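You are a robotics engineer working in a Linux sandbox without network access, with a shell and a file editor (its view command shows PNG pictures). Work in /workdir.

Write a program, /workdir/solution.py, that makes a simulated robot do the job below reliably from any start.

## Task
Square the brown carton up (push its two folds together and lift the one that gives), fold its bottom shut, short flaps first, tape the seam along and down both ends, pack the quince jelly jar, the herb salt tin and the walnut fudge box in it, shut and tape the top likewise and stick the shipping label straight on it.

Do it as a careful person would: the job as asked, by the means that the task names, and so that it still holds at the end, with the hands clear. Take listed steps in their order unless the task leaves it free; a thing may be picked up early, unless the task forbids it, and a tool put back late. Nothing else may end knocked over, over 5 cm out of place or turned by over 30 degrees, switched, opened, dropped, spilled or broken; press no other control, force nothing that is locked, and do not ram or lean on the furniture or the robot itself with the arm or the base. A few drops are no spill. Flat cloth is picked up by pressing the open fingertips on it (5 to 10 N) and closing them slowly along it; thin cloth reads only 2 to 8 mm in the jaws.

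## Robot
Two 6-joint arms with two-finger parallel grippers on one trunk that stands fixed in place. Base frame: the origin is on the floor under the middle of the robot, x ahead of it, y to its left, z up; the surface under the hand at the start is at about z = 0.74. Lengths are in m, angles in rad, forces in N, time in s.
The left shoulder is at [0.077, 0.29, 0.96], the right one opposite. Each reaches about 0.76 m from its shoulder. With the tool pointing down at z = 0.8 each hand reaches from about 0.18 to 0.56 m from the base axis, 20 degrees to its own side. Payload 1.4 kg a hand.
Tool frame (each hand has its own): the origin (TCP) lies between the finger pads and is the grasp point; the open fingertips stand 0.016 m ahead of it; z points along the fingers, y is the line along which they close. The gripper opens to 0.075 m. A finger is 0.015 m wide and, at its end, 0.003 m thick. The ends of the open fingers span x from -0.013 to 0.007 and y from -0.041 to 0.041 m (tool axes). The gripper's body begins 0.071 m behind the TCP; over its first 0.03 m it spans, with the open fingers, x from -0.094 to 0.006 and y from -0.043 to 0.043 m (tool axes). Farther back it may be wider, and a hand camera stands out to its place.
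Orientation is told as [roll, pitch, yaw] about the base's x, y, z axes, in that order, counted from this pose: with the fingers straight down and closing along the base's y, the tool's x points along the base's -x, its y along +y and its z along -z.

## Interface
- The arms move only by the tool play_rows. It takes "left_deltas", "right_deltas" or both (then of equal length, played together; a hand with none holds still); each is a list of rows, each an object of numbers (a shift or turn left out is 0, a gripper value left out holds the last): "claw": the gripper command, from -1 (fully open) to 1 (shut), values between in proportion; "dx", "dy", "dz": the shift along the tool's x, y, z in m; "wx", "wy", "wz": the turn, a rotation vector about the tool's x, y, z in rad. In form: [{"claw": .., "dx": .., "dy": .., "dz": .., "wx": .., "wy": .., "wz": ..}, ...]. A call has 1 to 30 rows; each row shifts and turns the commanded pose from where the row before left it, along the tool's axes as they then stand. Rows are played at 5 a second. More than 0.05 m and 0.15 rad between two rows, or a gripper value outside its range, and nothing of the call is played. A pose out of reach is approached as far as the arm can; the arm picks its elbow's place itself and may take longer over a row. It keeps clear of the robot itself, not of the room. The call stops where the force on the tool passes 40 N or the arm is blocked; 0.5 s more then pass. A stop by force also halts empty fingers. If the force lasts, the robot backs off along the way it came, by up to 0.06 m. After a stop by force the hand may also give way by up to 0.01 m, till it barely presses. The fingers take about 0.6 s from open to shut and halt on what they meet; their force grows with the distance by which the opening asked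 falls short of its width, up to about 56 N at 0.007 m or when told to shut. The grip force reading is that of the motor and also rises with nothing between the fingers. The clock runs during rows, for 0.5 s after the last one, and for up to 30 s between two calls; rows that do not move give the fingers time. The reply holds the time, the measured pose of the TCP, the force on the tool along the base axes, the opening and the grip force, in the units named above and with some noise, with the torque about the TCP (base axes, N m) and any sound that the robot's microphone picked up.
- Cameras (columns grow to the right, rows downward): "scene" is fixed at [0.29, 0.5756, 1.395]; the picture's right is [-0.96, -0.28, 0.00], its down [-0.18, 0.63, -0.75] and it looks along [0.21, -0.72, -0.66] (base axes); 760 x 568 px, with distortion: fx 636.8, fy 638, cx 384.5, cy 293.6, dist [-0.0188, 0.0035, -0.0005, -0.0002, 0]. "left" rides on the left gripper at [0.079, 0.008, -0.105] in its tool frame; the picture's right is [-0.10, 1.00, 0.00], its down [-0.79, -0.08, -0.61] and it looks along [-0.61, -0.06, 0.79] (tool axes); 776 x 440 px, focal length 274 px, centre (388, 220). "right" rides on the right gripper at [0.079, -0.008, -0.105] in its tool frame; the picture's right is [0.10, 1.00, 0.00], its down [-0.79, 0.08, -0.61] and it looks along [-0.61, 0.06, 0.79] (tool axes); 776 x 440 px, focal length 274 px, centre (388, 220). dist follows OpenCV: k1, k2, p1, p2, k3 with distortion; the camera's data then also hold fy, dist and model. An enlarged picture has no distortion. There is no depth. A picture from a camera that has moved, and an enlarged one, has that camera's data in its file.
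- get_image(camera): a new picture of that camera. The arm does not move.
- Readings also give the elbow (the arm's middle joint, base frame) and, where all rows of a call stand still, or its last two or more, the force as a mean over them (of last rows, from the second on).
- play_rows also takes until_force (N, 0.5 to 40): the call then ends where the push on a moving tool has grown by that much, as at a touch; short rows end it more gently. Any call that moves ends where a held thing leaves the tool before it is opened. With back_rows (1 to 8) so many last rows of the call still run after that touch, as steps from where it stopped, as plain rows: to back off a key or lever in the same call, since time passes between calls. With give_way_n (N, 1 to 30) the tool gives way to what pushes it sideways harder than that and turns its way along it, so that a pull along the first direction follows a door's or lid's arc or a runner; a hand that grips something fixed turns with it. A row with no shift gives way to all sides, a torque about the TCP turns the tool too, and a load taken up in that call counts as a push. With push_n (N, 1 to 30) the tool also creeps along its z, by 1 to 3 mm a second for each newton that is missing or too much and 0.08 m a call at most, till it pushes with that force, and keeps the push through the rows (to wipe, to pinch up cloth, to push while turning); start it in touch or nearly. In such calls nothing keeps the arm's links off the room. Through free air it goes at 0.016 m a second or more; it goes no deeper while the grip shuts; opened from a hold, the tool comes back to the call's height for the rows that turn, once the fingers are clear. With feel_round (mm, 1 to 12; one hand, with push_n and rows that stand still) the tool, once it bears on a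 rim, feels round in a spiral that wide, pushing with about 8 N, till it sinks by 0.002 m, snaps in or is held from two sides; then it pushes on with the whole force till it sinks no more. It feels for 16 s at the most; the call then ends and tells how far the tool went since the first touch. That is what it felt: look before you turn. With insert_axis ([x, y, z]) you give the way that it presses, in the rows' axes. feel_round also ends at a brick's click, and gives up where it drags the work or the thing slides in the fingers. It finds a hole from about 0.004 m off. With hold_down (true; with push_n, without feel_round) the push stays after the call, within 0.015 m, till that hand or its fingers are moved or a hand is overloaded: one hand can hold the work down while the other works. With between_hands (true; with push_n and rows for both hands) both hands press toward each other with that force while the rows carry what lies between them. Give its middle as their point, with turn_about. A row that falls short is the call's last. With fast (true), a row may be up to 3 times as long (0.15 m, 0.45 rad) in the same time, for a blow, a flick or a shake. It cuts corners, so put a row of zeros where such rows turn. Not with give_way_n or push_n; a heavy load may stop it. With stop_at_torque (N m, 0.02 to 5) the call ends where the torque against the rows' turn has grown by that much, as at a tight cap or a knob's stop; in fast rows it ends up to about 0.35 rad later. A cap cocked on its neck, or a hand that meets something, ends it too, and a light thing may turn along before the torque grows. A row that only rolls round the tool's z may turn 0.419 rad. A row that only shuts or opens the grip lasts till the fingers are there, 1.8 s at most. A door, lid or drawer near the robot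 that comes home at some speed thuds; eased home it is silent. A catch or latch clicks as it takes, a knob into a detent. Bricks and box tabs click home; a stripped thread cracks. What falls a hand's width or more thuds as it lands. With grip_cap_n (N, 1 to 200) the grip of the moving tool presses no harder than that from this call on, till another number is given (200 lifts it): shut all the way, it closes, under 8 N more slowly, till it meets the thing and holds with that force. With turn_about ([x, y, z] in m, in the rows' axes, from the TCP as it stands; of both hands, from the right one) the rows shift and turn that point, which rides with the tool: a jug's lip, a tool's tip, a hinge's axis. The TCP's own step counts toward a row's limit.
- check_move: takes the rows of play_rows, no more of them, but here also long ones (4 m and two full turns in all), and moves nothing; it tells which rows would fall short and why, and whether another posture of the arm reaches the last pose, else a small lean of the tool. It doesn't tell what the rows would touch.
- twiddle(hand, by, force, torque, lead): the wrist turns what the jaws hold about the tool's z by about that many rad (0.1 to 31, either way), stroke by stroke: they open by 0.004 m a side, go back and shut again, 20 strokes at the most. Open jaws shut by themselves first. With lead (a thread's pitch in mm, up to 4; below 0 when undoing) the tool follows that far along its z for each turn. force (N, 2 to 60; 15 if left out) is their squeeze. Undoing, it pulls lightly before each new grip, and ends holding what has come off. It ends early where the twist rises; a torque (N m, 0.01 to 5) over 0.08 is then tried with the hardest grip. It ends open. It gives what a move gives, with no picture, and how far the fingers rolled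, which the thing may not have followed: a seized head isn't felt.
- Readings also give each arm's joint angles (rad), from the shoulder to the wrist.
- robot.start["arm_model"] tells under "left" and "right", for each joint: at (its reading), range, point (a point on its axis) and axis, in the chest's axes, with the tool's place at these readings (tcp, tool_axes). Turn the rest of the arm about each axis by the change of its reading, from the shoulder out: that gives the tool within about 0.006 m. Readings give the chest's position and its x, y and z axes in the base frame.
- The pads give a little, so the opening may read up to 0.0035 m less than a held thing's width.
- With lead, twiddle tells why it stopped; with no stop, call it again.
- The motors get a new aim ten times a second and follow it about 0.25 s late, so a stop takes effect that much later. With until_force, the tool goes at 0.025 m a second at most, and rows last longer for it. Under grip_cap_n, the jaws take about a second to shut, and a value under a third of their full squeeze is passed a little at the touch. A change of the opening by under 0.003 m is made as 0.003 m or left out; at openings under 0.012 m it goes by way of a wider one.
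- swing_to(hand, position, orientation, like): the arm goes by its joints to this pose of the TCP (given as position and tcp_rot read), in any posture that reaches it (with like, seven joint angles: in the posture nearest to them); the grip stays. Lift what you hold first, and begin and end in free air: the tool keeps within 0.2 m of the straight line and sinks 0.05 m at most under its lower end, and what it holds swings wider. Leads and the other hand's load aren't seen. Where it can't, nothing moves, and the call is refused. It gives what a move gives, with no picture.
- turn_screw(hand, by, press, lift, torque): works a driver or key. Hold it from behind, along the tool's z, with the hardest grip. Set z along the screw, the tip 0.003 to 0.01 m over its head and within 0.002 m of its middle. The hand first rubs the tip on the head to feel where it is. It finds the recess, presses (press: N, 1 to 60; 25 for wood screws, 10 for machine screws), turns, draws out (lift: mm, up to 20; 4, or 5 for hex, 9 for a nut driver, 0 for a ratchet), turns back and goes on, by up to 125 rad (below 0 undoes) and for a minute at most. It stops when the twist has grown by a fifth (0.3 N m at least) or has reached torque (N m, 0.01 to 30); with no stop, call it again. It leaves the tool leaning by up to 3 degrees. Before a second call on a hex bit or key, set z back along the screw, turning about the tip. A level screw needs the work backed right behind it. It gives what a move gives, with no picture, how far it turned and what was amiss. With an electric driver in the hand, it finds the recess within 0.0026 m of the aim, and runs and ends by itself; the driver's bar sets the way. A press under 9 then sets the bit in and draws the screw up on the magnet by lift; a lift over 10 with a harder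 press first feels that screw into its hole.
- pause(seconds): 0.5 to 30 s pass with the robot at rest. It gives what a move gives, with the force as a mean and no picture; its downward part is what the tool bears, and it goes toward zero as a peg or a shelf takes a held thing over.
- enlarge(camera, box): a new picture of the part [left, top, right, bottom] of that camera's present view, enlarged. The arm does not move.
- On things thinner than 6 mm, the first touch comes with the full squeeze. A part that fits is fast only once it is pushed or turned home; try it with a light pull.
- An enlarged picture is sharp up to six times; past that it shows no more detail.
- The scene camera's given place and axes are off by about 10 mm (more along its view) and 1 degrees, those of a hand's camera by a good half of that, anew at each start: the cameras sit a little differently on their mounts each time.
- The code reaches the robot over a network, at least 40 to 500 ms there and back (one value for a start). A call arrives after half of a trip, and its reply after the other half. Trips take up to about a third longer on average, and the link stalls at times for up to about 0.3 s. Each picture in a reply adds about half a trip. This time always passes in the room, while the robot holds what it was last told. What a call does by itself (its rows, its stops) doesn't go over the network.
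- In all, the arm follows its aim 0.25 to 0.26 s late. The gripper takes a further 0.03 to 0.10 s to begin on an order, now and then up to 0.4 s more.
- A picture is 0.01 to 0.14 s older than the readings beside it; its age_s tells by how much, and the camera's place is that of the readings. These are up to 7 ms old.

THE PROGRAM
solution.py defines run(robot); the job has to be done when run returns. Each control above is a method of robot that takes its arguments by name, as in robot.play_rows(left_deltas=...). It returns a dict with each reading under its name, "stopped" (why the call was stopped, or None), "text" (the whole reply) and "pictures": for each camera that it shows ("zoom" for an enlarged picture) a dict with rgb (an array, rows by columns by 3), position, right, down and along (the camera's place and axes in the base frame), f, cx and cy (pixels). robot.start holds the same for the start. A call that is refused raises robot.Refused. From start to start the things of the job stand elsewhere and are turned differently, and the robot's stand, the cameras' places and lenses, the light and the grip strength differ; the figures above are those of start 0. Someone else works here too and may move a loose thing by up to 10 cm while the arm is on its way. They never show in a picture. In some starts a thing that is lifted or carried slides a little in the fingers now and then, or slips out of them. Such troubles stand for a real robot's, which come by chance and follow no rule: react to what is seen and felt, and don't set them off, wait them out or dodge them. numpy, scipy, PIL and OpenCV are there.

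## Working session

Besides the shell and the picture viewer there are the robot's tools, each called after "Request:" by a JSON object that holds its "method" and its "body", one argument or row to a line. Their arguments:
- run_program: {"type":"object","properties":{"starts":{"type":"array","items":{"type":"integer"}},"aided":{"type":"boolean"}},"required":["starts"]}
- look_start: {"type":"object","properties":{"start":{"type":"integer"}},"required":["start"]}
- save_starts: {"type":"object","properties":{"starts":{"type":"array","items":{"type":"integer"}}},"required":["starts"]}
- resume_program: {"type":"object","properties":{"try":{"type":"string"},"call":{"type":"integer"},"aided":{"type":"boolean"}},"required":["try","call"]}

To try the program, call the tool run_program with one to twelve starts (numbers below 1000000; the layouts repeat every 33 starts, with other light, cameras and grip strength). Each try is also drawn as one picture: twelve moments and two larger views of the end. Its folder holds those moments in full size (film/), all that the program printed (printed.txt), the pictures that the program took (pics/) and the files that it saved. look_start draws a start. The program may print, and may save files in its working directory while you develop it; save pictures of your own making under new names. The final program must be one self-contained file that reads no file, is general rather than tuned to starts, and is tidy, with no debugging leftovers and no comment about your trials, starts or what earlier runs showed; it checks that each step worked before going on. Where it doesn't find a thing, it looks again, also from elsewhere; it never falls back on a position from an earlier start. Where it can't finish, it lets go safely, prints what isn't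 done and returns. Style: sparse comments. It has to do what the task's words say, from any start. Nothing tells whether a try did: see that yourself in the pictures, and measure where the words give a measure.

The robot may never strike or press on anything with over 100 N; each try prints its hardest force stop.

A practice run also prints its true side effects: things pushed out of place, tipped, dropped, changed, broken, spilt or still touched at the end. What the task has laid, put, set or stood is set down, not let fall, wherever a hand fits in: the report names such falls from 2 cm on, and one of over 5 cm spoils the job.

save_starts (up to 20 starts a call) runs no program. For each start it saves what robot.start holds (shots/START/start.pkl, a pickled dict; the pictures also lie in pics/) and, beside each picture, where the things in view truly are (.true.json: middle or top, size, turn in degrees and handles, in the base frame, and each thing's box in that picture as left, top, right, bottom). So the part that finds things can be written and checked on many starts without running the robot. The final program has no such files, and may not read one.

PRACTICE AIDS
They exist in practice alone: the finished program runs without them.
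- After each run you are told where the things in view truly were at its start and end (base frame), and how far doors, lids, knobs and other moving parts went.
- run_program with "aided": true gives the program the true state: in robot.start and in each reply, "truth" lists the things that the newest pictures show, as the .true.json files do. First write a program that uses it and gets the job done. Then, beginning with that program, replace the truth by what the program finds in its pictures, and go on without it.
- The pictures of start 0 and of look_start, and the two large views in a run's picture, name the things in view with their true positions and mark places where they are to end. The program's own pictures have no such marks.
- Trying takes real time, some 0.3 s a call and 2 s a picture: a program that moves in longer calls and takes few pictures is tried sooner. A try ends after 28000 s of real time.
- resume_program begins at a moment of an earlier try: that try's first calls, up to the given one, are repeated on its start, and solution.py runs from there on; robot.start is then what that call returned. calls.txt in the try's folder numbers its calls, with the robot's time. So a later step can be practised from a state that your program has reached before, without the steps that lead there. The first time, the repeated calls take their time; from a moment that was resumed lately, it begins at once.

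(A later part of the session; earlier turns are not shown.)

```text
truly, at the start (base frame, m): brown carton middle [0.485, -0.181, 0.742], turned -96.0 degrees; quince jelly jar middle [0.428, 0.045, 0.777], turned -84.0 degrees; brown carton inside top [0.438, -0.177, 0.816], turned -96.0 degrees; herb salt tin middle [0.423, 0.16, 0.77], turned -108.0 degrees; walnut fudge box middle [0.318, 0.101, 0.758], turned -73.0 degrees; shipping label middle [0.546, 0.116, 0.815], turned -88.0 degrees; brown carton front bottom flap middle [0.395, -0.172, 0.742], turned to 0.0 degrees (shut 90.0, open 0.0); brown carton left bottom flap middle [0.402, -0.14, 0.748], turned to 0.0 degrees (shut 90.0, open 0.0); brown carton back bottom flap middle [0.38, -0.316, 0.751], turned to 0.0 degrees (shut 90.0, open 0.0); brown carton right bottom flap middle [0.381, -0.349, 0.744], turned to -0.0 degrees (shut 90.0, open 0.0); brown carton left wall middle [0.488, -0.149, 0.748], turned to 2.0 degrees (shut 90.0, open 0.0); brown carton back wall middle [0.47, -0.325, 0.751], turned to 178.0 degrees (shut 90.0, open 0.0); brown carton right wall middle [0.467, -0.358, 0.744], turned to 2.0 degrees (shut 90.0, open 0.0); brown carton left top flap middle [0.574, -0.158, 0.748], turned to 0.0 degrees (shut 90.0, open 0.0); brown carton front top flap middle [0.574, -0.19, 0.742], turned to 0.0 degrees (shut 90.0, open 0.0); brown carton back top flap middle [0.56, -0.335, 0.751], turned to 0.0 degrees (shut 90.0, open 0.0)
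truly, at the end (base frame, m): brown carton middle [0.431, -0.251, 0.795], turned 132.0 degrees; shipping label middle [0.507, -0.177, 0.85], turned -139.0 degrees; brown carton front top flap middle [0.458, -0.227, 0.848], turned to 90.2 degrees (shut 90.0, open 0.0); brown carton right top flap middle [0.438, -0.148, 0.844], turned to 89.9 degrees (shut 90.0, open 0.0); brown carton right wall middle [0.412, -0.121, 0.795], turned to 88.5 degrees (shut 90.0, open 0.0); brown carton back top flap middle [0.511, -0.173, 0.848], turned to 90.1 degrees (shut 90.0, open 0.0); brown carton left top flap middle [0.531, -0.252, 0.844], turned to 89.9 degrees (shut 90.0, open 0.0); brown carton front bottom flap middle [0.458, -0.227, 0.742], turned to 90.0 degrees (shut 90.0, open 0.0); brown carton left wall middle [0.557, -0.279, 0.795], turned to 88.5 degrees (shut 90.0, open 0.0); brown carton back wall middle [0.538, -0.149, 0.795], turned to 91.5 degrees (shut 90.0, open 0.0)
truly, parts that move: brown carton front bottom flap turns from 90 (shut) to 0 (open) degrees: 0 at the start, -17.9 to 90.2 on the way, 90 at the end; brown carton left bottom flap turns from 90 (shut) to 0 (open) degrees: 0 at the start, 0 to 143.5 on the way, 89.7 at the end; brown carton back bottom flap turns from 90 (shut) to 0 (open) degrees: 0 at the start, -17.4 to 90.3 on the way, 90 at the end; brown carton right bottom flap turns from 90 (shut) to 0 (open) degrees: -0 at the start, -0 to 145.2 on the way, 89.7 at the end; brown carton left wall turns from 90 (shut) to 0 (open) degrees: 2 at the start, 2 to 135 on the way, 88.5 at the end; brown carton back wall turns from 90 (shut) to 0 (open) degrees: 178 at the start, 45 to 178 on the way, 91.5 at the end; brown carton right wall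 turns from 90 (shut) to 0 (open) degrees: 2 at the start, 2 to 135 on the way, 88.5 at the end; brown carton left top flap turns from 90 (shut) to 0 (open) degrees: 0 at the start, -1.4 to 149.7 on the way, 89.9 at the end

start 228: the program ran to its end; ended at 1047 s after 672 calls; force stops 0; side effects: none; picture: runs/101_start228/film.png
truly, at the start (base frame, m): brown carton middle [0.446, -0.157, 0.742], turned -74.0 degrees; quince jelly jar middle [0.497, 0.137, 0.777], turned -99.0 degrees; brown carton inside top [0.401, -0.17, 0.816], turned -74.0 degrees; herb salt tin middle [0.508, 0.229, 0.77], turned -63.0 degrees; walnut fudge box middle [0.394, 0.142, 0.758], turned 68.0 degrees; shipping label middle [0.63, 0.141, 0.815], turned -111.0 degrees; brown carton left bottom flap middle [0.354, -0.149, 0.748], turned to 0.0 degrees (shut 90.0, open 0.0); brown carton front bottom flap middle [0.359, -0.182, 0.742], turned to 0.0 degrees (shut 90.0, open 0.0); brown carton left wall middle [0.437, -0.126, 0.748], turned to 2.0 degrees (shut 90.0, open 0.0); brown carton back bottom flap middle [0.398, -0.321, 0.751], turned to 0.0 degrees (shut 90.0, open 0.0); brown carton left top flap middle [0.52, -0.103, 0.748], turned to 0.0 degrees (shut 90.0, open 0.0); brown carton back wall middle [0.485, -0.297, 0.751], turned to 178.0 degrees (shut 90.0, open 0.0); brown carton right bottom flap middle [0.411, -0.351, 0.744], turned to -0.0 degrees (shut 90.0, open 0.0); brown carton front top flap middle [0.533, -0.133, 0.742], turned to 0.0 degrees (shut 90.0, open 0.0); brown carton right wall middle [0.494, -0.328, 0.744], turned to 2.0 degrees (shut 90.0, open 0.0); brown carton back top flap middle [0.572, -0.272, 0.751], turned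 to 0.0 degrees (shut 90.0, open 0.0)
truly, at the end (base frame, m): brown carton middle [0.431, -0.25, 0.795], turned 133.0 degrees; shipping label middle [0.51, -0.173, 0.85], turned -137.0 degrees; brown carton front top flap middle [0.457, -0.225, 0.848], turned to 90.2 degrees (shut 90.0, open 0.0); brown carton right top flap middle [0.436, -0.146, 0.844], turned to 89.8 degrees (shut 90.0, open 0.0); brown carton right wall middle [0.411, -0.12, 0.795], turned to 88.6 degrees (shut 90.0, open 0.0); brown carton back top flap middle [0.51, -0.171, 0.848], turned to 90.1 degrees (shut 90.0, open 0.0); brown carton left top flap middle [0.531, -0.249, 0.844], turned to 89.8 degrees (shut 90.0, open 0.0); brown carton front bottom flap middle [0.457, -0.225, 0.742], turned to 90.0 degrees (shut 90.0, open 0.0); brown carton left wall middle [0.557, -0.276, 0.795], turned to 88.6 degrees (shut 90.0, open 0.0); brown carton back wall middle [0.537, -0.146, 0.795], turned to 91.4 degrees (shut 90.0, open 0.0)
truly, parts that move: brown carton left bottom flap turns from 90 (shut) to 0 (open) degrees: 0 at the start, 0 to 142.7 on the way, 89.7 at the end; brown carton front bottom flap turns from 90 (shut) to 0 (open) degrees: 0 at the start, -19.5 to 90.3 on the way, 90 at the end; brown carton left wall turns from 90 (shut) to 0 (open) degrees: 2 at the start, 2 to 135 on the way, 88.6 at the end; brown carton back bottom flap turns from 90 (shut) to 0 (open) degrees: 0 at the start, -16.1 to 90.3 on the way, 90.1 at the end; brown carton left top flap turns from 90 (shut) to 0 (open) degrees: 0 at the start, -1.4 to 144.2 on the way, 89.8 at the end; brown carton back wall turns from 90 (shut) to 0 (open) degrees: 178 at the start, 45 to 178 on the way, 91.4 at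 the end; brown carton right bottom flap turns from 90 (shut) to 0 (open) degrees: -0 at the start, -0 to 146.7 on the way, 89.7 at the end; brown carton front top flap turns from 90 (shut) to 0 (open) degrees: 0 at the start, -3.1 to 90.3 on the way, 90.2 at the end

start 229: the program ran to its end; ended at 1076 s after 645 calls; force stops 0; side effects: none; picture: runs/101_start229/film.png
truly, at the start (base frame, m): brown carton middle [0.505, -0.193, 0.742], turned -108.0 degrees; quince jelly jar middle [0.453, 0.038, 0.777], turned -82.0 degrees; brown carton inside top [0.46, -0.178, 0.816], turned -108.0 degrees; herb salt tin middle [0.451, 0.116, 0.77], turned -97.0 degrees; walnut fudge box middle [0.344, 0.011, 0.758], turned -157.0 degrees; shipping label middle [0.56, 0.026, 0.815], turned -98.0 degrees; brown carton back bottom flap middle [0.375, -0.303, 0.751], turned to 0.0 degrees (shut 90.0, open 0.0); brown carton front bottom flap middle [0.419, -0.165, 0.742], turned to 0.0 degrees (shut 90.0, open 0.0); brown carton left bottom flap middle [0.433, -0.135, 0.748], turned to 0.0 degrees (shut 90.0, open 0.0); brown carton back wall middle [0.461, -0.331, 0.751], turned to 178.0 degrees (shut 90.0, open 0.0); brown carton left wall middle [0.515, -0.162, 0.748], turned to 2.0 degrees (shut 90.0, open 0.0); brown carton back top flap middle [0.546, -0.358, 0.751], turned to 0.0 degrees (shut 90.0, open 0.0); brown carton front top flap middle [0.591, -0.22, 0.742], turned to 0.0 degrees (shut 90.0, open 0.0); brown carton left top flap middle [0.597, -0.188, 0.748], turned to 0.0 degrees (shut 90.0, open 0.0); red tape gun middle [0.443, -0.567, 0.769], turned 5.0 degrees; label stand middle [0.589, 0.021, 0.777], turned -98.0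 degrees
truly, at the end (base frame, m): brown carton middle [0.431, -0.251, 0.795], turned 132.0 degrees; shipping label middle [0.514, -0.182, 0.85], turned -139.0 degrees; brown carton front top flap middle [0.458, -0.226, 0.848], turned to 90.2 degrees (shut 90.0, open 0.0); brown carton right top flap middle [0.439, -0.148, 0.844], turned to 90.0 degrees (shut 90.0, open 0.0); brown carton right wall middle [0.414, -0.121, 0.795], turned to 88.9 degrees (shut 90.0, open 0.0); brown carton back top flap middle [0.512, -0.174, 0.848], turned to 90.3 degrees (shut 90.0, open 0.0); brown carton left top flap middle [0.532, -0.253, 0.844], turned to 90.0 degrees (shut 90.0, open 0.0); brown carton left wall middle [0.557, -0.279, 0.795], turned to 88.9 degrees (shut 90.0, open 0.0); brown carton back wall middle [0.539, -0.149, 0.795], turned to 91.1 degrees (shut 90.0, open 0.0); brown carton back bottom flap middle [0.512, -0.174, 0.742], turned to 90.0 degrees (shut 90.0, open 0.0)
truly, parts that move: brown carton back bottom flap turns from 90 (shut) to 0 (open) degrees: 0 at the start, -16.7 to 90.3 on the way, 90 at the end; brown carton front bottom flap turns from 90 (shut) to 0 (open) degrees: 0 at the start, -19.2 to 90.3 on the way, 90 at the end; brown carton left bottom flap turns from 90 (shut) to 0 (open) degrees: 0 at the start, 0 to 143.7 on the way, 89.7 at the end; brown carton back wall turns from 90 (shut) to 0 (open) degrees: 178 at the start, 45 to 178 on the way, 91.1 at the end; brown carton left wall turns from 90 (shut) to 0 (open) degrees: 2 at the start, 2 to 135 on the way, 88.9 at the end; brown carton back top flap turns from 90 (shut) to 0 (open) degrees: 0 at the start, -0.1 to 90.3 on the way, 90.3 at the end; brown carton front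 top flap turns from 90 (shut) to 0 (open) degrees: 0 at the start, -0.3 to 90.3 on the way, 90.2 at the end; brown carton left top flap turns from 90 (shut) to 0 (open) degrees: 0 at the start, -1.5 to 143 on the way, 90 at the end

start 230: the program ran to its end; ended at 526 s after 306 calls; force stops 0; side effects: none; picture: runs/101_start230/film.png
truly, at the start (base frame, m): brown carton middle [0.522, -0.169, 0.742], turned -85.0 degrees; quince jelly jar middle [0.526, 0.03, 0.777], turned -80.0 degrees; brown carton inside top [0.475, -0.173, 0.816], turned -85.0 degrees; herb salt tin middle [0.513, 0.106, 0.77], turned -95.0 degrees; walnut fudge box middle [0.362, 0.015, 0.758], turned 91.0 degrees; shipping label middle [0.646, 0.014, 0.815], turned -104.0 degrees; brown carton left bottom flap middle [0.434, -0.144, 0.748], turned to 0.0 degrees (shut 90.0, open 0.0); brown carton front bottom flap middle [0.433, -0.177, 0.742], turned to 0.0 degrees (shut 90.0, open 0.0); brown carton back bottom flap middle [0.445, -0.321, 0.751], turned to 0.0 degrees (shut 90.0, open 0.0); brown carton left wall middle [0.52, -0.137, 0.748], turned to 2.0 degrees (shut 90.0, open 0.0); brown carton right bottom flap middle [0.452, -0.353, 0.744], turned to -0.0 degrees (shut 90.0, open 0.0); brown carton back wall middle [0.535, -0.313, 0.751], turned to 178.0 degrees (shut 90.0, open 0.0); label stand middle [0.675, 0.007, 0.777], turned -104.0 degrees; brown carton left top flap middle [0.606, -0.129, 0.748], turned to 0.0 degrees (shut 90.0, open 0.0); brown carton front top flap middle [0.612, -0.161, 0.742], turned to 0.0 degrees (shut 90.0, open 0.0)
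truly, at the end (base frame, m): brown carton middle [0.492, -0.121, 0.866], turned 134.0 degrees; quince jelly jar middle [0.526, 0.03, 0.777], turned -80.0 degrees; brown carton inside top [0.439, -0.173, 0.914], turned 134.0 degrees; herb salt tin middle [0.513, 0.106, 0.77], turned -95.0 degrees; walnut fudge box middle [0.347, 0.122, 0.758], turned 150.0 degrees; shipping label middle [0.646, 0.014, 0.815], turned -104.0 degrees; brown carton back bottom flap middle [0.404, -0.202, 0.942], turned to 53.2 degrees (shut 90.0, open 0.0); brown carton right bottom flap middle [0.388, -0.123, 0.917], turned to 88.4 degrees (shut 90.0, open 0.0); brown carton back wall middle [0.383, -0.222, 0.866], turned to 91.8 degrees (shut 90.0, open 0.0); brown carton front bottom flap middle [0.471, -0.142, 0.942], turned to 53.1 degrees (shut 90.0, open 0.0); brown carton right wall middle [0.363, -0.096, 0.866], turned to 88.2 degrees (shut 90.0, open 0.0); brown carton left bottom flap middle [0.487, -0.221, 0.917], turned to 88.4 degrees (shut 90.0, open 0.0); brown carton back top flap middle [0.384, -0.222, 0.776], turned to 0.7 degrees (shut 90.0, open 0.0); brown carton left wall middle [0.512, -0.248, 0.866], turned to 88.2 degrees (shut 90.0, open 0.0); brown carton right top flap middle [0.363, -0.096, 0.78], turned to 0.7 degrees (shut 90.0, open 0.0); brown carton left top flap middle [0.513, -0.249, 0.78], turned to -1.0 degrees (shut 90.0, open 0.0)
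truly, parts that move: brown carton left bottom flap turns from 90 (shut) to 0 (open) degrees: 0 at the start, 0 to 143.6 on the way, 88.4 at the end; brown carton front bottom flap turns from 90 (shut) to 0 (open) degrees: 0 at the start, -16.7 to 90.3 on the way, 53.1 at the end; brown carton back bottom flap turns from 90 (shut) to 0 (open) degrees: 0 at the start, -16.7 to 90.3 on the way, 53.2 at the end; brown carton left wall turns from 90 (shut) to 0 (open) degrees: 2 at the start, 2 to 135 on the way, 88.2 at the end; brown carton right bottom flap turns from 90 (shut) to 0 (open) degrees: -0 at the start, -0 to 143.9 on the way, 88.4 at the end; brown carton back wall turns from 90 (shut) to 0 (open) degrees: 178 at the start, 45 to 178 on the way, 91.8 at the end; brown carton left top flap turns from 90 (shut) to 0 (open) degrees: 0 at the start, -1 to 0 on the way, -1 at the end; brown carton front top flap turns from 90 (shut) to 0 (open) degrees: 0 at the start, 0 to 1 on the way, 0.9 at the end

start 231: the program ran to its end; ended at 1171 s after 650 calls; force stops 0; side effects: none; picture: runs/101_start231/film.png
truly, at the start (base frame, m): brown carton middle [0.514, -0.099, 0.742], turned -78.0 degrees; quince jelly jar middle [0.47, 0.096, 0.777], turned -117.0 degrees; brown carton inside top [0.468, -0.109, 0.816], turned -78.0 degrees; herb salt tin middle [0.494, 0.234, 0.77], turned -77.0 degrees; walnut fudge box middle [0.373, 0.19, 0.758], turned 99.0 degrees; shipping label middle [0.607, 0.147, 0.815], turned -79.0 degrees; brown carton left bottom flap middle [0.423, -0.085, 0.748], turned to 0.0 degrees (shut 90.0, open 0.0); brown carton front bottom flap middle [0.426, -0.118, 0.742], turned to 0.0 degrees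 (shut 90.0, open 0.0); brown carton back bottom flap middle [0.457, -0.259, 0.751], turned to 0.0 degrees (shut 90.0, open 0.0); brown carton left wall middle [0.507, -0.067, 0.748], turned to 2.0 degrees (shut 90.0, open 0.0); brown carton right bottom flap middle [0.467, -0.29, 0.744], turned to -0.0 degrees (shut 90.0, open 0.0); brown carton back wall middle [0.545, -0.24, 0.751], turned to 178.0 degrees (shut 90.0, open 0.0); label stand middle [0.636, 0.152, 0.777], turned -79.0 degrees; brown carton left top flap middle [0.592, -0.049, 0.748], turned to 0.0 degrees (shut 90.0, open 0.0); brown carton front top flap middle [0.602, -0.08, 0.742], turned to 0.0 degrees (shut 90.0, open 0.0); brown carton back top flap middle [0.633, -0.221, 0.751], turned to 0.0 degrees (shut 90.0, open 0.0)
truly, at the end (base frame, m): brown carton middle [0.432, -0.252, 0.795], turned 133.0 degrees; shipping label middle [0.517, -0.175, 0.85], turned -138.0 degrees; brown carton front top flap middle [0.459, -0.227, 0.848], turned to 90.2 degrees (shut 90.0, open 0.0); brown carton right top flap middle [0.438, -0.148, 0.844], turned to 89.9 degrees (shut 90.0, open 0.0); brown carton right wall middle [0.413, -0.122, 0.795], turned to 88.2 degrees (shut 90.0, open 0.0); brown carton back top flap middle [0.511, -0.173, 0.848], turned to 90.3 degrees (shut 90.0, open 0.0); brown carton left top flap middle [0.532, -0.252, 0.844], turned to 89.9 degrees (shut 90.0, open 0.0); brown carton front bottom flap middle [0.459, -0.227, 0.742], turned to 90.0 degrees (shut 90.0, open 0.0); brown carton back wall middle [0.538, -0.148, 0.795], turned to 91.8 degrees (shut 90.0, open 0.0); brown carton left wall middle [0.557, -0.279, 0.795], turned to 88.2 degrees (shut 90.0, open 0.0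)
truly, parts that move: brown carton left bottom flap turns from 90 (shut) to 0 (open) degrees: 0 at the start, 0 to 138.1 on the way, 89.7 at the end; brown carton front bottom flap turns from 90 (shut) to 0 (open) degrees: 0 at the start, -14.5 to 90.3 on the way, 90 at the end; brown carton back bottom flap turns from 90 (shut) to 0 (open) degrees: 0 at the start, -18.9 to 90.4 on the way, 90 at the end; brown carton left wall turns from 90 (shut) to 0 (open) degrees: 2 at the start, 2 to 135 on the way, 88.2 at the end; brown carton right bottom flap turns from 90 (shut) to 0 (open) degrees: -0 at the start, -0 to 144.7 on the way, 89.7 at the end; brown carton back wall turns from 90 (shut) to 0 (open) degrees: 178 at the start, 45 to 178 on the way, 91.8 at the end; brown carton left top flap turns from 90 (shut) to 0 (open) degrees: 0 at the start, -1.4 to 144.4 on the way, 89.9 at the end; brown carton front top flap turns from 90 (shut) to 0 (open) degrees: 0 at the start, -1.2 to 90.3 on the way, 90.2 at the end

start 232: the program ran to its end; ended at 1428 s after 784 calls; force stops 0; side effects: none; picture: runs/101_start232/film.png
truly, at the start (base frame, m): brown carton middle [0.445, -0.071, 0.742], turned -110.0 degrees; quince jelly jar middle [0.416, 0.13, 0.777], turned -100.0 degrees; brown carton inside top [0.401, -0.055, 0.816], turned -110.0 degrees; herb salt tin middle [0.387, 0.23, 0.77], turned -81.0 degrees; walnut fudge box middle [0.278, 0.198, 0.758], turned 121.0 degrees; shipping label middle [0.533, 0.115, 0.815], turned -71.0 degrees; brown carton front bottom flap middle [0.361, -0.04, 0.742], turned to 0.0 degrees (shut 90.0, open 0.0); brown carton back bottom flap middle [0.311, -0.176, 0.751], turned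 to 0.0 degrees (shut 90.0, open 0.0); brown carton left bottom flap middle [0.376, -0.011, 0.748], turned to 0.0 degrees (shut 90.0, open 0.0); brown carton right bottom flap middle [0.304, -0.208, 0.744], turned to -0.0 degrees (shut 90.0, open 0.0); brown carton left wall middle [0.457, -0.04, 0.748], turned to 2.0 degrees (shut 90.0, open 0.0); brown carton back wall middle [0.396, -0.207, 0.751], turned to 178.0 degrees (shut 90.0, open 0.0); brown carton right wall middle [0.384, -0.238, 0.744], turned to 2.0 degrees (shut 90.0, open 0.0); label stand middle [0.561, 0.125, 0.777], turned -71.0 degrees; brown carton left top flap middle [0.538, -0.07, 0.748], turned to 0.0 degrees (shut 90.0, open 0.0); brown carton front top flap middle [0.53, -0.102, 0.742], turned to 0.0 degrees (shut 90.0, open 0.0)
truly, at the end (base frame, m): brown carton middle [0.432, -0.25, 0.795], turned 133.0 degrees; shipping label middle [0.517, -0.176, 0.85], turned -135.0 degrees; brown carton front top flap middle [0.46, -0.225, 0.848], turned to 90.2 degrees (shut 90.0, open 0.0); brown carton right top flap middle [0.439, -0.147, 0.844], turned to 89.9 degrees (shut 90.0, open 0.0); brown carton right wall middle [0.414, -0.12, 0.795], turned to 89.0 degrees (shut 90.0, open 0.0); brown carton back top flap middle [0.513, -0.173, 0.848], turned to 90.3 degrees (shut 90.0, open 0.0); brown carton left top flap middle [0.533, -0.251, 0.844], turned to 90.0 degrees (shut 90.0, open 0.0); red tape gun middle [0.393, -0.399, 0.769], turned -9.0 degrees; brown carton front bottom flap middle [0.46, -0.225, 0.742], turned to 90.0 degrees (shut 90.0, open 0.0); brown carton left wall middle [0.559, -0.277, 0.795], turned to 89.0 degrees (shut 90.0, open 0.0); brown carton back wall middle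 [0.54, -0.148, 0.795], turned to 91.0 degrees (shut 90.0, open 0.0)
truly, parts that move: brown carton front bottom flap turns from 90 (shut) to 0 (open) degrees: 0 at the start, -17.3 to 90.3 on the way, 90 at the end; brown carton back bottom flap turns from 90 (shut) to 0 (open) degrees: 0 at the start, -16.3 to 90.3 on the way, 90 at the end; brown carton left bottom flap turns from 90 (shut) to 0 (open) degrees: 0 at the start, 0 to 141.4 on the way, 89.7 at the end; brown carton right bottom flap turns from 90 (shut) to 0 (open) degrees: -0 at the start, -0 to 146.3 on the way, 89.7 at the end; brown carton left wall turns from 90 (shut) to 0 (open) degrees: 2 at the start, 2 to 135 on the way, 89 at the end; brown carton back wall turns from 90 (shut) to 0 (open) degrees: 178 at the start, 45 to 178 on the way, 91 at the end; brown carton right wall turns from 90 (shut) to 0 (open) degrees: 2 at the start, 2 to 135 on the way, 89 at the end; brown carton left top flap turns from 90 (shut) to 0 (open) degrees: 0 at the start, -1.2 to 140 on the way, 90 at the end
```

```bash
cd /workdir && for d in runs/101_*; do echo "== $d"; grep -E "HITCH|BAD|SHORT|stopped|FAILED|thud|Stopped" $d/log.txt | cut -c1-230 | head -20; done
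```

```text
== runs/101_start219
[104 191s] open_up [442 -58 791] yaw=-61 up=-0.00 wall=40.0  | err=[-4.8  8.2 -2.1] rot=[-0.  -0.  -0.3] wall-1.7  slr:0.64/2.0 BAD
  TEXT 110 stopped in row 8 (right hand): the held thing left the tool; the commanded pose is now the measured one
[637 1038s] clear_home? [ 486 -202  795] yaw=133 up=-1.00 wall=91.1 bb=90 fb=90 lb=90 rb=90 | err=[-4.9  6.1 -0.3] rot=[-0.   0.   0.5] wall+0.2  slr:0.59/3.1 BAD
== runs/101_start223
  TEXT 383 stopped in row 4 (right hand): the held thing left the tool; the commanded pose is now the measured one
[383 745s] HITCH the arm was stopped (stopped in row 4 (right hand): the held thing left the tool; the commanded pose is now the measured one)
[384 745s] (HITCH the arm was stopped (stopped in row 4 (right hand): the held thing left the tool; the commanded pose is now the measured one)) [ 485 -200  795] yaw=134 up=-1.00 wall=92.2  l:[ 511 -135  262] e=[0 0 0] r:[253  20 
Starting afresh, since the arm was stopped (stopped in row 4 (right hand): the held thing left the tool; the commanded pose is now the measured one).
== runs/101_start225
== runs/101_start226
  SHORT 164 square_up next_step right hand out of reach, approached as far as the arm can
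== runs/101_start227
  TEXT 100 stopped in row 4 (right hand): the held thing left the tool; the commanded pose is now the measured one
== runs/101_start228
[111 195s] open_up [ 477 -165  756] yaw=-67 up=0.00 wall=9.4  | err=[-6.1  3.5 -2.9] rot=[-0.1 -0.   0.3] wall-2.0  slr:0.77/1.7 BAD
== runs/101_start229
  TEXT 380 stopped in row 6 (left hand): the held thing left the tool; the commanded pose is now the measured one
[380 652s] HITCH the arm was stopped (stopped in row 6 (left hand): the held thing left the tool; the commanded pose is now the measured one)
[381 652s] (HITCH the arm was stopped (stopped in row 6 (left hand): the held thing left the tool; the commanded pose is now the measured one)) [ 482 -202  795] yaw=133 up=-1.00 wall=92.1  l:[249   1 -21] e=[0 0 0] r:[119 211 225]
Starting afresh, since the arm was stopped (stopped in row 6 (left hand): the held thing left the tool; the commanded pose is now the measured one).
[407 695s] stow [ 482 -202  795] yaw=133 up=-1.00 wall=92.1  | err=[-4.2  6.  -0.2] rot=[-0.   0.   0.5] wall-0.6 lb-6 sl:0.71/3.9 sll:0.79/3.1 BAD
== runs/101_start230
  TEXT 233 heard: thud / stopped in row 5 (right hand): the held thing left the tool; the commanded pose is now the measured one
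[233 412s] HITCH the arm was stopped (stopped in row 5 (right hand): the held thing left the tool; the commanded pose is now the measured one)
[234 412s] (HITCH the arm was stopped (stopped in row 5 (right hand): the held thing left the tool; the commanded pose is now the measured one)) [ 433 -172  866] yaw=134 up=-1.00 wall=88.1 bb=89 fb=89 lb=90 rb=90 l:[49  0  0] e=[0
Starting afresh, since the arm was stopped (stopped in row 5 (right hand): the held thing left the tool; the commanded pose is now the measured one).
[258 462s] HITCH the right hand finds no way to swing the tape gun round
[259 462s] (HITCH the right hand finds no way to swing the tape gun round) [ 434 -173  866] yaw=134 up=-1.00 wall=88.2 bb=53 fb=53 lb=88 rb=88 l:[ 454 -159  194] e=[ 0 -2  0] r:[ 71 194 154] e=[0 0 1]
[270 482s] HITCH the right hand finds no way to swing the tape gun round
[271 482s] (HITCH the right hand finds no way to swing the tape gun round) [ 434 -173  866] yaw=134 up=-1.00 wall=88.2 bb=53 fb=53 lb=88 rb=88 l:[ 453 -159  196] e=[-1 -2  2] r:[ 71 194 154] e=[1 1 0]
[282 497s] HITCH the right hand finds no way to swing the tape gun round
[283 497s] (HITCH the right hand finds no way to swing the tape gun round) [ 434 -173  866] yaw=134 up=-1.00 wall=88.2 bb=53 fb=53 lb=88 rb=88 l:[ 453 -159  195] e=[-1 -2  1] r:[ 70 194 154] e=[0 0 1]
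[294 511s] HITCH the right hand finds no way to swing the tape gun round
[295 511s] (HITCH the right hand finds no way to swing the tape gun round) [ 434 -173  866] yaw=134 up=-1.00 wall=88.2 bb=53 fb=53 lb=88 rb=88 l:[ 452 -157  194] e=[-2  0  0] r:[ 71 193 155] e=[1 0 1]
FAILED 4 the right hand finds no way to swing the tape gun round
== runs/101_start231
[90 190s] open_up [ 537 -146  766] yaw=-73 up=-0.00 wall=17.6  | err=[-5.8  5.8 -2.8] rot=[-0.  -0.   0.5] wall-1.9 fb+7 slr:0.61/2.4 BAD
== runs/101_start232
== runs/101_start237
[112 214s] open_up [489 -76 792] yaw=-116 up=0.00 wall=41.4  | err=[ 2.1  6.3 -1.2] rot=[-0.   0.   0.3] wall-0.9 fb-9 slr:0.54/1.8 BAD
[116 223s] stand_up? [489 -76 792] yaw=-116 up=0.00 wall=41.4  | err=[ 2.4  6.2 -1.2] rot=[-0.   0.   0.6] wall-0.9 fb-15 slr:0.58/1.6 BAD
[322 542s] turn_over [ 402 -185  816] yaw=109 up=0.00 wall=87.4 bb=90 fb=90 lb=90 rb=90 | err=[70.8 21.2 -0. ] rot=[  58.2 -170.3    0.1] wall+1.5  slr:0.37/3.0 slrr:0.40/2.2 slrrl:0.40/2.2 slrrlr:0.43/2.1 BAD
[326 550s] turn_over? [ 402 -185  816] yaw=109 up=0.00 wall=87.4 fb=90 lb=90 rb=90 | err=[70.8 23.2  0. ] rot=[  58.4 -170.2    0.1] wall+2.9  slr:0.54/1.9 BAD
== runs/101_start239
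```

View /workdir/runs/101_start230/film.png

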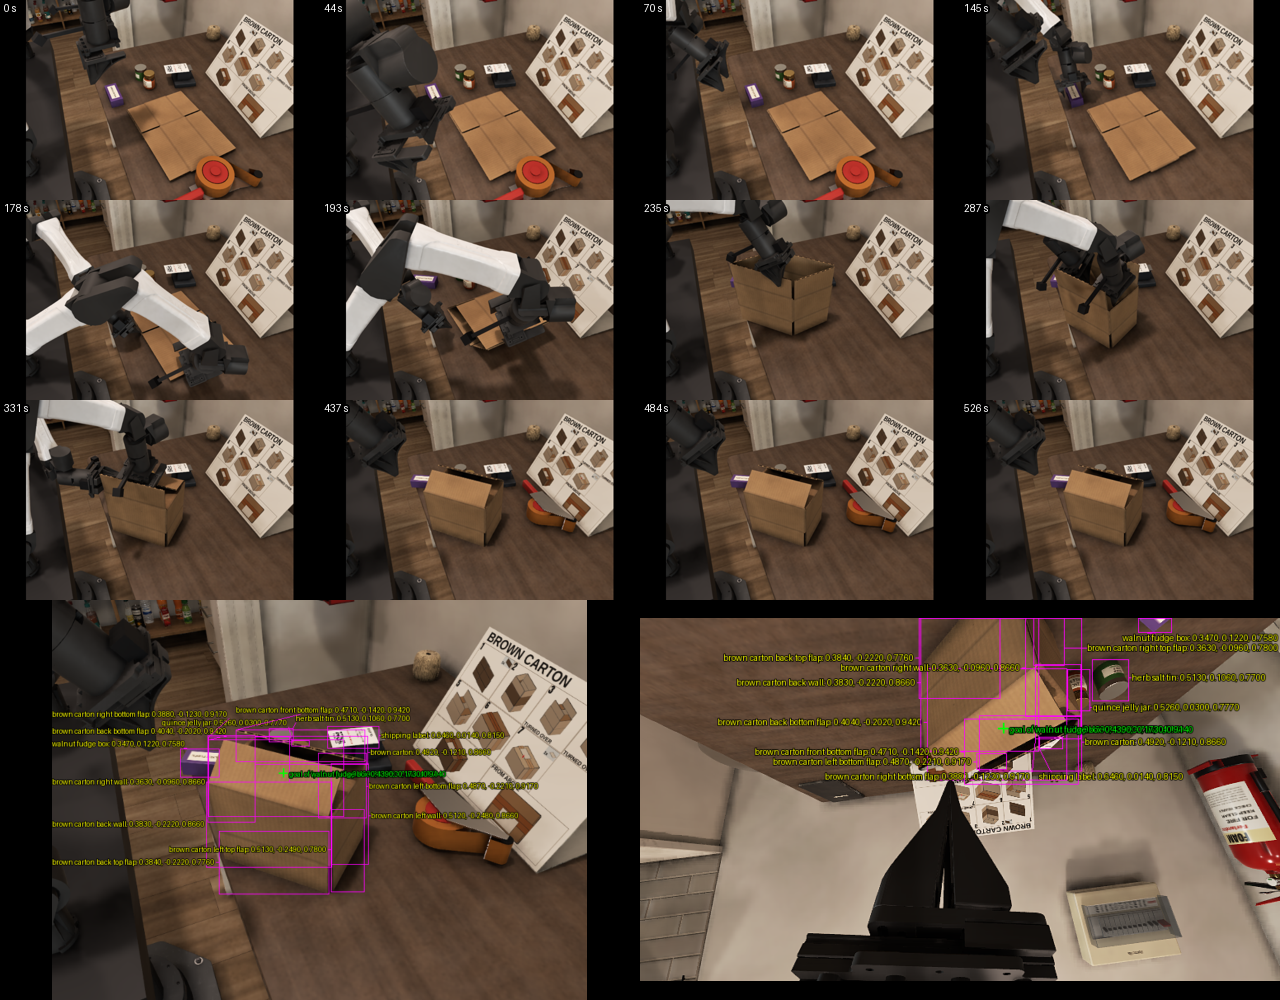

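```bash
cd /workdir && grep -n "" runs/101_start230/log.txt | sed -n '/\[22[0-9] /,/\[26[0-9] /p' | cut -c1-260 | head -50; sed -n 226,240p runs/101_start230/calls.txt | cut -c1-200; ls runs/101_start230/film runs/101_start230/pics | tail -60
```

```text
13:[88 182s] (36 0.0058 0.0071) [ 529 -225  782] yaw=-84 up=0.00 wall=32.0  l:[  24 -127    6] e=[-2  5  2] r:[226 -77  76] e=[ 6  4 -3]
14:[90 184s] (58 0.0062 0.0060) [ 528 -207  802] yaw=-84 up=0.00 wall=53.2  l:[  24 -127    6] e=[-2  6  2] r:[186 -81 107] e=[ 5  0 -4]
15:[92 186s] (103 0.0063 0.0074) [ 522 -149  814] yaw=-84 up=0.00 wall=101.9 bb=4 rb=7 l:[  24 -127    6] e=[-2  6  2] r:[ 80 -83 133] e=[-5 -5  3]
16:[94 189s] (eased) [ 529 -215  795] yaw=-84 up=-0.00 wall=44.2  l:[  24 -127    6] e=[-2  6  2] r:[223 -81 146] e=[-1  2 -1]
17:[97 193s] (unpinned) [ 529 -216  794] yaw=-84 up=0.00 wall=43.9  l:[  24 -161   41] e=[-1  0  1] r:[223 -82 147] e=[-1  0  0]
18:[104 210s] open_up [ 529 -216  794] yaw=-84 up=0.00 wall=43.9  | err=[-0.2  2.3 -0.2] rot=[ 0.  0. -0.] wall+0.0 lb+9 slr:0.51/2.9 slrr:0.62/1.6 
19:MARK half call 104
20:[108 219s] stand_up? [ 529 -216  794] yaw=-84 up=0.00 wall=43.9  | err=[-3.2  3.1 -0.3] rot=[0. 0. 0.] wall-0.1  slr:0.63/2.0 
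21:[114 235s] (stood) [ 434 -158  870] yaw=135 up=-1.00 wall=51.9  l:[ 452 -161  166] e=[ 1 -1 -1] r:[-19  59  37] e=[2 0 1]
22:[116 238s] (let go) [ 433 -151  866] yaw=135 up=-1.00 wall=52.1  l:[ 437 -150  193] e=[ 1 -1 -1] r:[-29  65  36] e=[ 1 -1  0]
23:[120 240s] stand_up [ 433 -151  866] yaw=135 up=-1.00 wall=52.1  | err=[-0.1 -0.4  0.1] rot=[ 0.  -0.  -0.1] wall-1.0  slr:0.61/2.4 
24:MARK stood call 120
25:[124 246s] square_up? [ 433 -151  866] yaw=135 up=-1.00 wall=52.1  | err=[ 0.1 -0.4  0.1] rot=[-0.   0.   0.1] wall-0.3  slr:0.71/2.2 
26:[130 259s] (sheared) [ 416 -151  870] yaw=126 up=-1.00 wall=135.0 bb=-15 fb=-14 l:[ 83 -64  38] e=[ -5 -13   1] r:[-54  60  33] e=[13 10 -6]
27:[136 265s] square_up [ 416 -162  866] yaw=122 up=-1.00 wall=86.0 bb=-5 fb=-5 | err=[ 0.3 -0.8  0.2] rot=[-0.   0.  -0.1] wall+0.2  slr:0.75/2.0 
28:MARK s2 call 136
29:[140 270s] fold_short_flaps? [ 416 -162  866] yaw=122 up=-1.00 wall=86.0 bb=-5 fb=-5 | err=[-0.3 -1.6  0.1] rot=[-0.   0.  -0.1] wall-0.0  slr:0.80/2.0 
30:[145 278s] (gave [47. 47.]) [ 415 -162  866] yaw=122 up=-1.00 wall=85.4 bb=-5 fb=-5 lb=53 rb=54 l:[70 12 27] e=[9 2 0] r:[-69   9  30] e=[-6 -1  3]
31:[149 287s] (bent) [ 416 -161  866] yaw=121 up=-1.00 wall=87.4 bb=-5 fb=-5 lb=144 rb=144 l:[ 73  11 -42] e=[ 4 -1  5] r:[-71  12 -42] e=[0 1 4]
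32:[154 291s] fold_short_flaps [ 417 -162  866] yaw=121 up=-1.00 wall=87.4 bb=-5 fb=-5 lb=85 rb=85 | err=[0.  0.2 0.1] rot=[-0.  -0.  -0.1] wall+0.1  slr:0.80/2.1 
33:MARK short0 call 154
34:[159 300s] lead? [ 417 -162  866] yaw=121 up=-1.00 wall=87.4 bb=-5 fb=-5 lb=85 rb=85 | err=[0.1 0.7 0.1] rot=[-0.  -0.  -0.1] wall+0.1  slr:0.70/1.9 
35:[167 310s] lead [ 437 -176  866] yaw=135 up=-1.00 wall=87.2 bb=-5 fb=-5 lb=85 rb=85 | err=[-0.  -0.   0.1] rot=[-0.  -0.  -0.8] wall+0.6  slr:0.70/1.9 
36:  low l bend a long flap: m=0.32 z=[ 0.66 -0.69 -0.31]
37:[171 314s] pinch_end? [ 437 -176  866] yaw=135 up=-1.00 wall=87.2 bb=-5 fb=-5 lb=85 rb=85 | err=[ 0.4 -0.7  0.1] rot=[-0.  -0.  -0.5] wall+0.5  slr:0.84/2.0 
38:[178 327s] (held) [ 437 -177  866] yaw=134 up=-1.00 wall=87.4 bb=-5 fb=-5 lb=104 rb=104 l:[ 74 -80  58] e=[-2 -1  4] r:[  5  38 -16] e=[ 4  6 -5]
39:[180 331s] (rolled) [ 436 -177  866] yaw=135 up=-1.00 wall=87.3 bb=-5 fb=79 lb=106 rb=106 l:[ 75 -16  10] e=[-1  5  2] r:[  5  37 -19] e=[ 4  6 -8]
40:[188 341s] let_spring [ 438 -172  866] yaw=135 up=-1.00 wall=87.3 bb=-5 fb=45 lb=89 rb=84 | err=[-0.5 -1.3  0.1] rot=[-0.   0.  -0.2] wall+0.3  slr:0.82/1.7 
41:  low l bend a long flap: m=0.49 z=[ 0.67 -0.67 -0.31]
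42:[192 345s] pinch_end? [ 438 -172  866] yaw=135 up=-1.00 wall=87.3 bb=-5 fb=45 lb=89 rb=84 | err=[-0.5 -0.2  0.1] rot=[-0.   0.  -0.3] wall+0.6  slr:0.86/1.9 
43:[201 363s] (rolled) [ 438 -171  867] yaw=135 up=-1.00 wall=88.5 bb=80 fb=44 lb=89 rb=89 l:[81 17 10] e=[-1 -3  2] r:[ 74 196 153] e=[ 1 -1  0]
44:[207 369s] let_spring [ 433 -172  866] yaw=134 up=-1.00 wall=87.9 bb=45 fb=44 lb=88 rb=88 | err=[ 0.  -1.1  0.1] rot=[0. 0. 0.] wall+0.1  slr:0.85/1.6 
45:MARK s3 call 207
46:[211 375s] hold_shut? [ 433 -172  866] yaw=134 up=-1.00 wall=87.9 bb=45 fb=44 lb=88 rb=88 | err=[-0.3 -0.7  0.1] rot=[0.  0.  0.1] wall+0.1  slr:0.85/1.7 
47:[214 381s] (pressed) [ 433 -172  866] yaw=134 up=-1.00 wall=87.9 bb=90 fb=90 lb=90 rb=90 l:[46 -1  6] e=[ 7 -2  5] r:[ 71 194 153] e=[1 0 0]
48:[217 381s] hold_shut? [ 433 -172  866] yaw=134 up=-1.00 wall=87.9 bb=90 fb=90 lb=90 rb=90 | err=[ 0.  -0.8  0.1] rot=[-0.   0.   0.1] wall+0.2  slr:0.70/1.9 
49:[219 388s] pick_up gun at [ 363 -664] moved [-5 -2] err [-0.  -1.9] 0.7 tilt 0 1
50:MARK ready0 call 230
51:   231 [-135.  -48.   84.    0.    0.] at [-132    1  -47] w 21.3 F [-6. -3. -4.] 
52:   232 [-120.5  -48.    84.     1.5    0. ] at [-124    1  -48] w 21.3 F [-7. -2. -3.] 
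53:  TEXT 233 heard: thud / stopped in row 5 (right hand): the held thing left the tool; the commanded pose is now the measured one
54:[233 412s] HITCH the arm was stopped (stopped in row 5 (right hand): the held thing left the tool; the commanded pose is now the measured one)
55:[234 412s] (HITCH the arm was stopped (stopped in row 5 (right hand): the held thing left the tool; the commanded pose is now the measured one)) [ 433 -172  866] yaw=134 up=-1.00 wall=88.1 bb=89 fb=89 lb=90 rb=90 l:[49  0  0] e=[0 0 0] r:[-71 -11 -31] e=[0 
56:Starting afresh, since the arm was stopped (stopped in row 5 (right hand): the held thing left the tool; the commanded pose is now the measured one).
57:[258 462s] persist [ 434 -173  866] yaw=134 up=-1.00 wall=88.2 bb=53 fb=53 lb=88 rb=88 | err=[ 0.3 -0.8  0.1] rot=[-0.  0. -0.] wall+0.1  slr:0.73/1.8 
58:  low r swing the tape gun round: m=-0.00 z=[ 0.03 -0.05 -1.  ]
59:     p=[ 523 -310  782] z=[ 0.03 -0.05 -1.  ] q=[-0.05  1.12  0.96  1.06  1.62  0.43] m=0.33 carton left -1
60:     p=[ 490 -293  782] z=[ 0.01 -0.06 -1.  ] q=[-0.03  0.94  1.29  0.92  1.62  0.76] m=0.61 carton left 5
61:     p=[ 465 -267  782] z=[-0.01 -0.06 -1.  ] q=[0.01 0.82 1.52 0.83 1.62 1.11] m=0.70 carton ('back', 'bottom') -15
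62:     p=[ 547 -316  782] z=[ 0.04 -0.04 -1.  ] q=[-0.04  1.3   0.6   1.23  1.61  0.23] m=0.08 carton left -0
226 402.6 s play_rows
227 403.7 s play_rows
228 404.8 s play_rows
229 405.8 s play_rows
230 407.4 s play_rows
231 408.7 s play_rows
232 410.2 s play_rows
233 411.9 s play_rows
234 412.1 s get_image
235 413.6 s play_rows
236 415.1 s play_rows
237 416.9 s play_rows
238 420.6 s play_rows
239 422.1 s play_rows
240 423.6 s play_rows
240_scene.json
240_scene.png
241_zoom.json
241_zoom.png
242_left.json
242_left.png
243_right.json
243_right.png
245_right.json
245_right.png
261_scene.json
261_scene.png
271_right.json
271_right.png
274_zoom.json
274_zoom.png
276_right.json
276_right.png
279_right.json
279_right.png
282_right.json
282_right.png
285_zoom.json
285_zoom.png
286_left.json
286_left.png
287_right.json
287_right.png
288_scene.json
288_scene.png
297_zoom.json
297_zoom.png
298_left.json
298_left.png
299_right.json
299_right.png
300_scene.json
300_scene.png
309_zoom.json
309_zoom.png
310_left.json
310_left.png
311_right.json
311_right.png
312_scene.json
312_scene.png
321_zoom.json
321_zoom.png
322_left.json
322_left.png
323_right.json
323_right.png
324_scene.json
324_scene.png
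333_zoom.json
333_zoom.png
334_left.json
334_left.png
335_right.json
335_right.png
```

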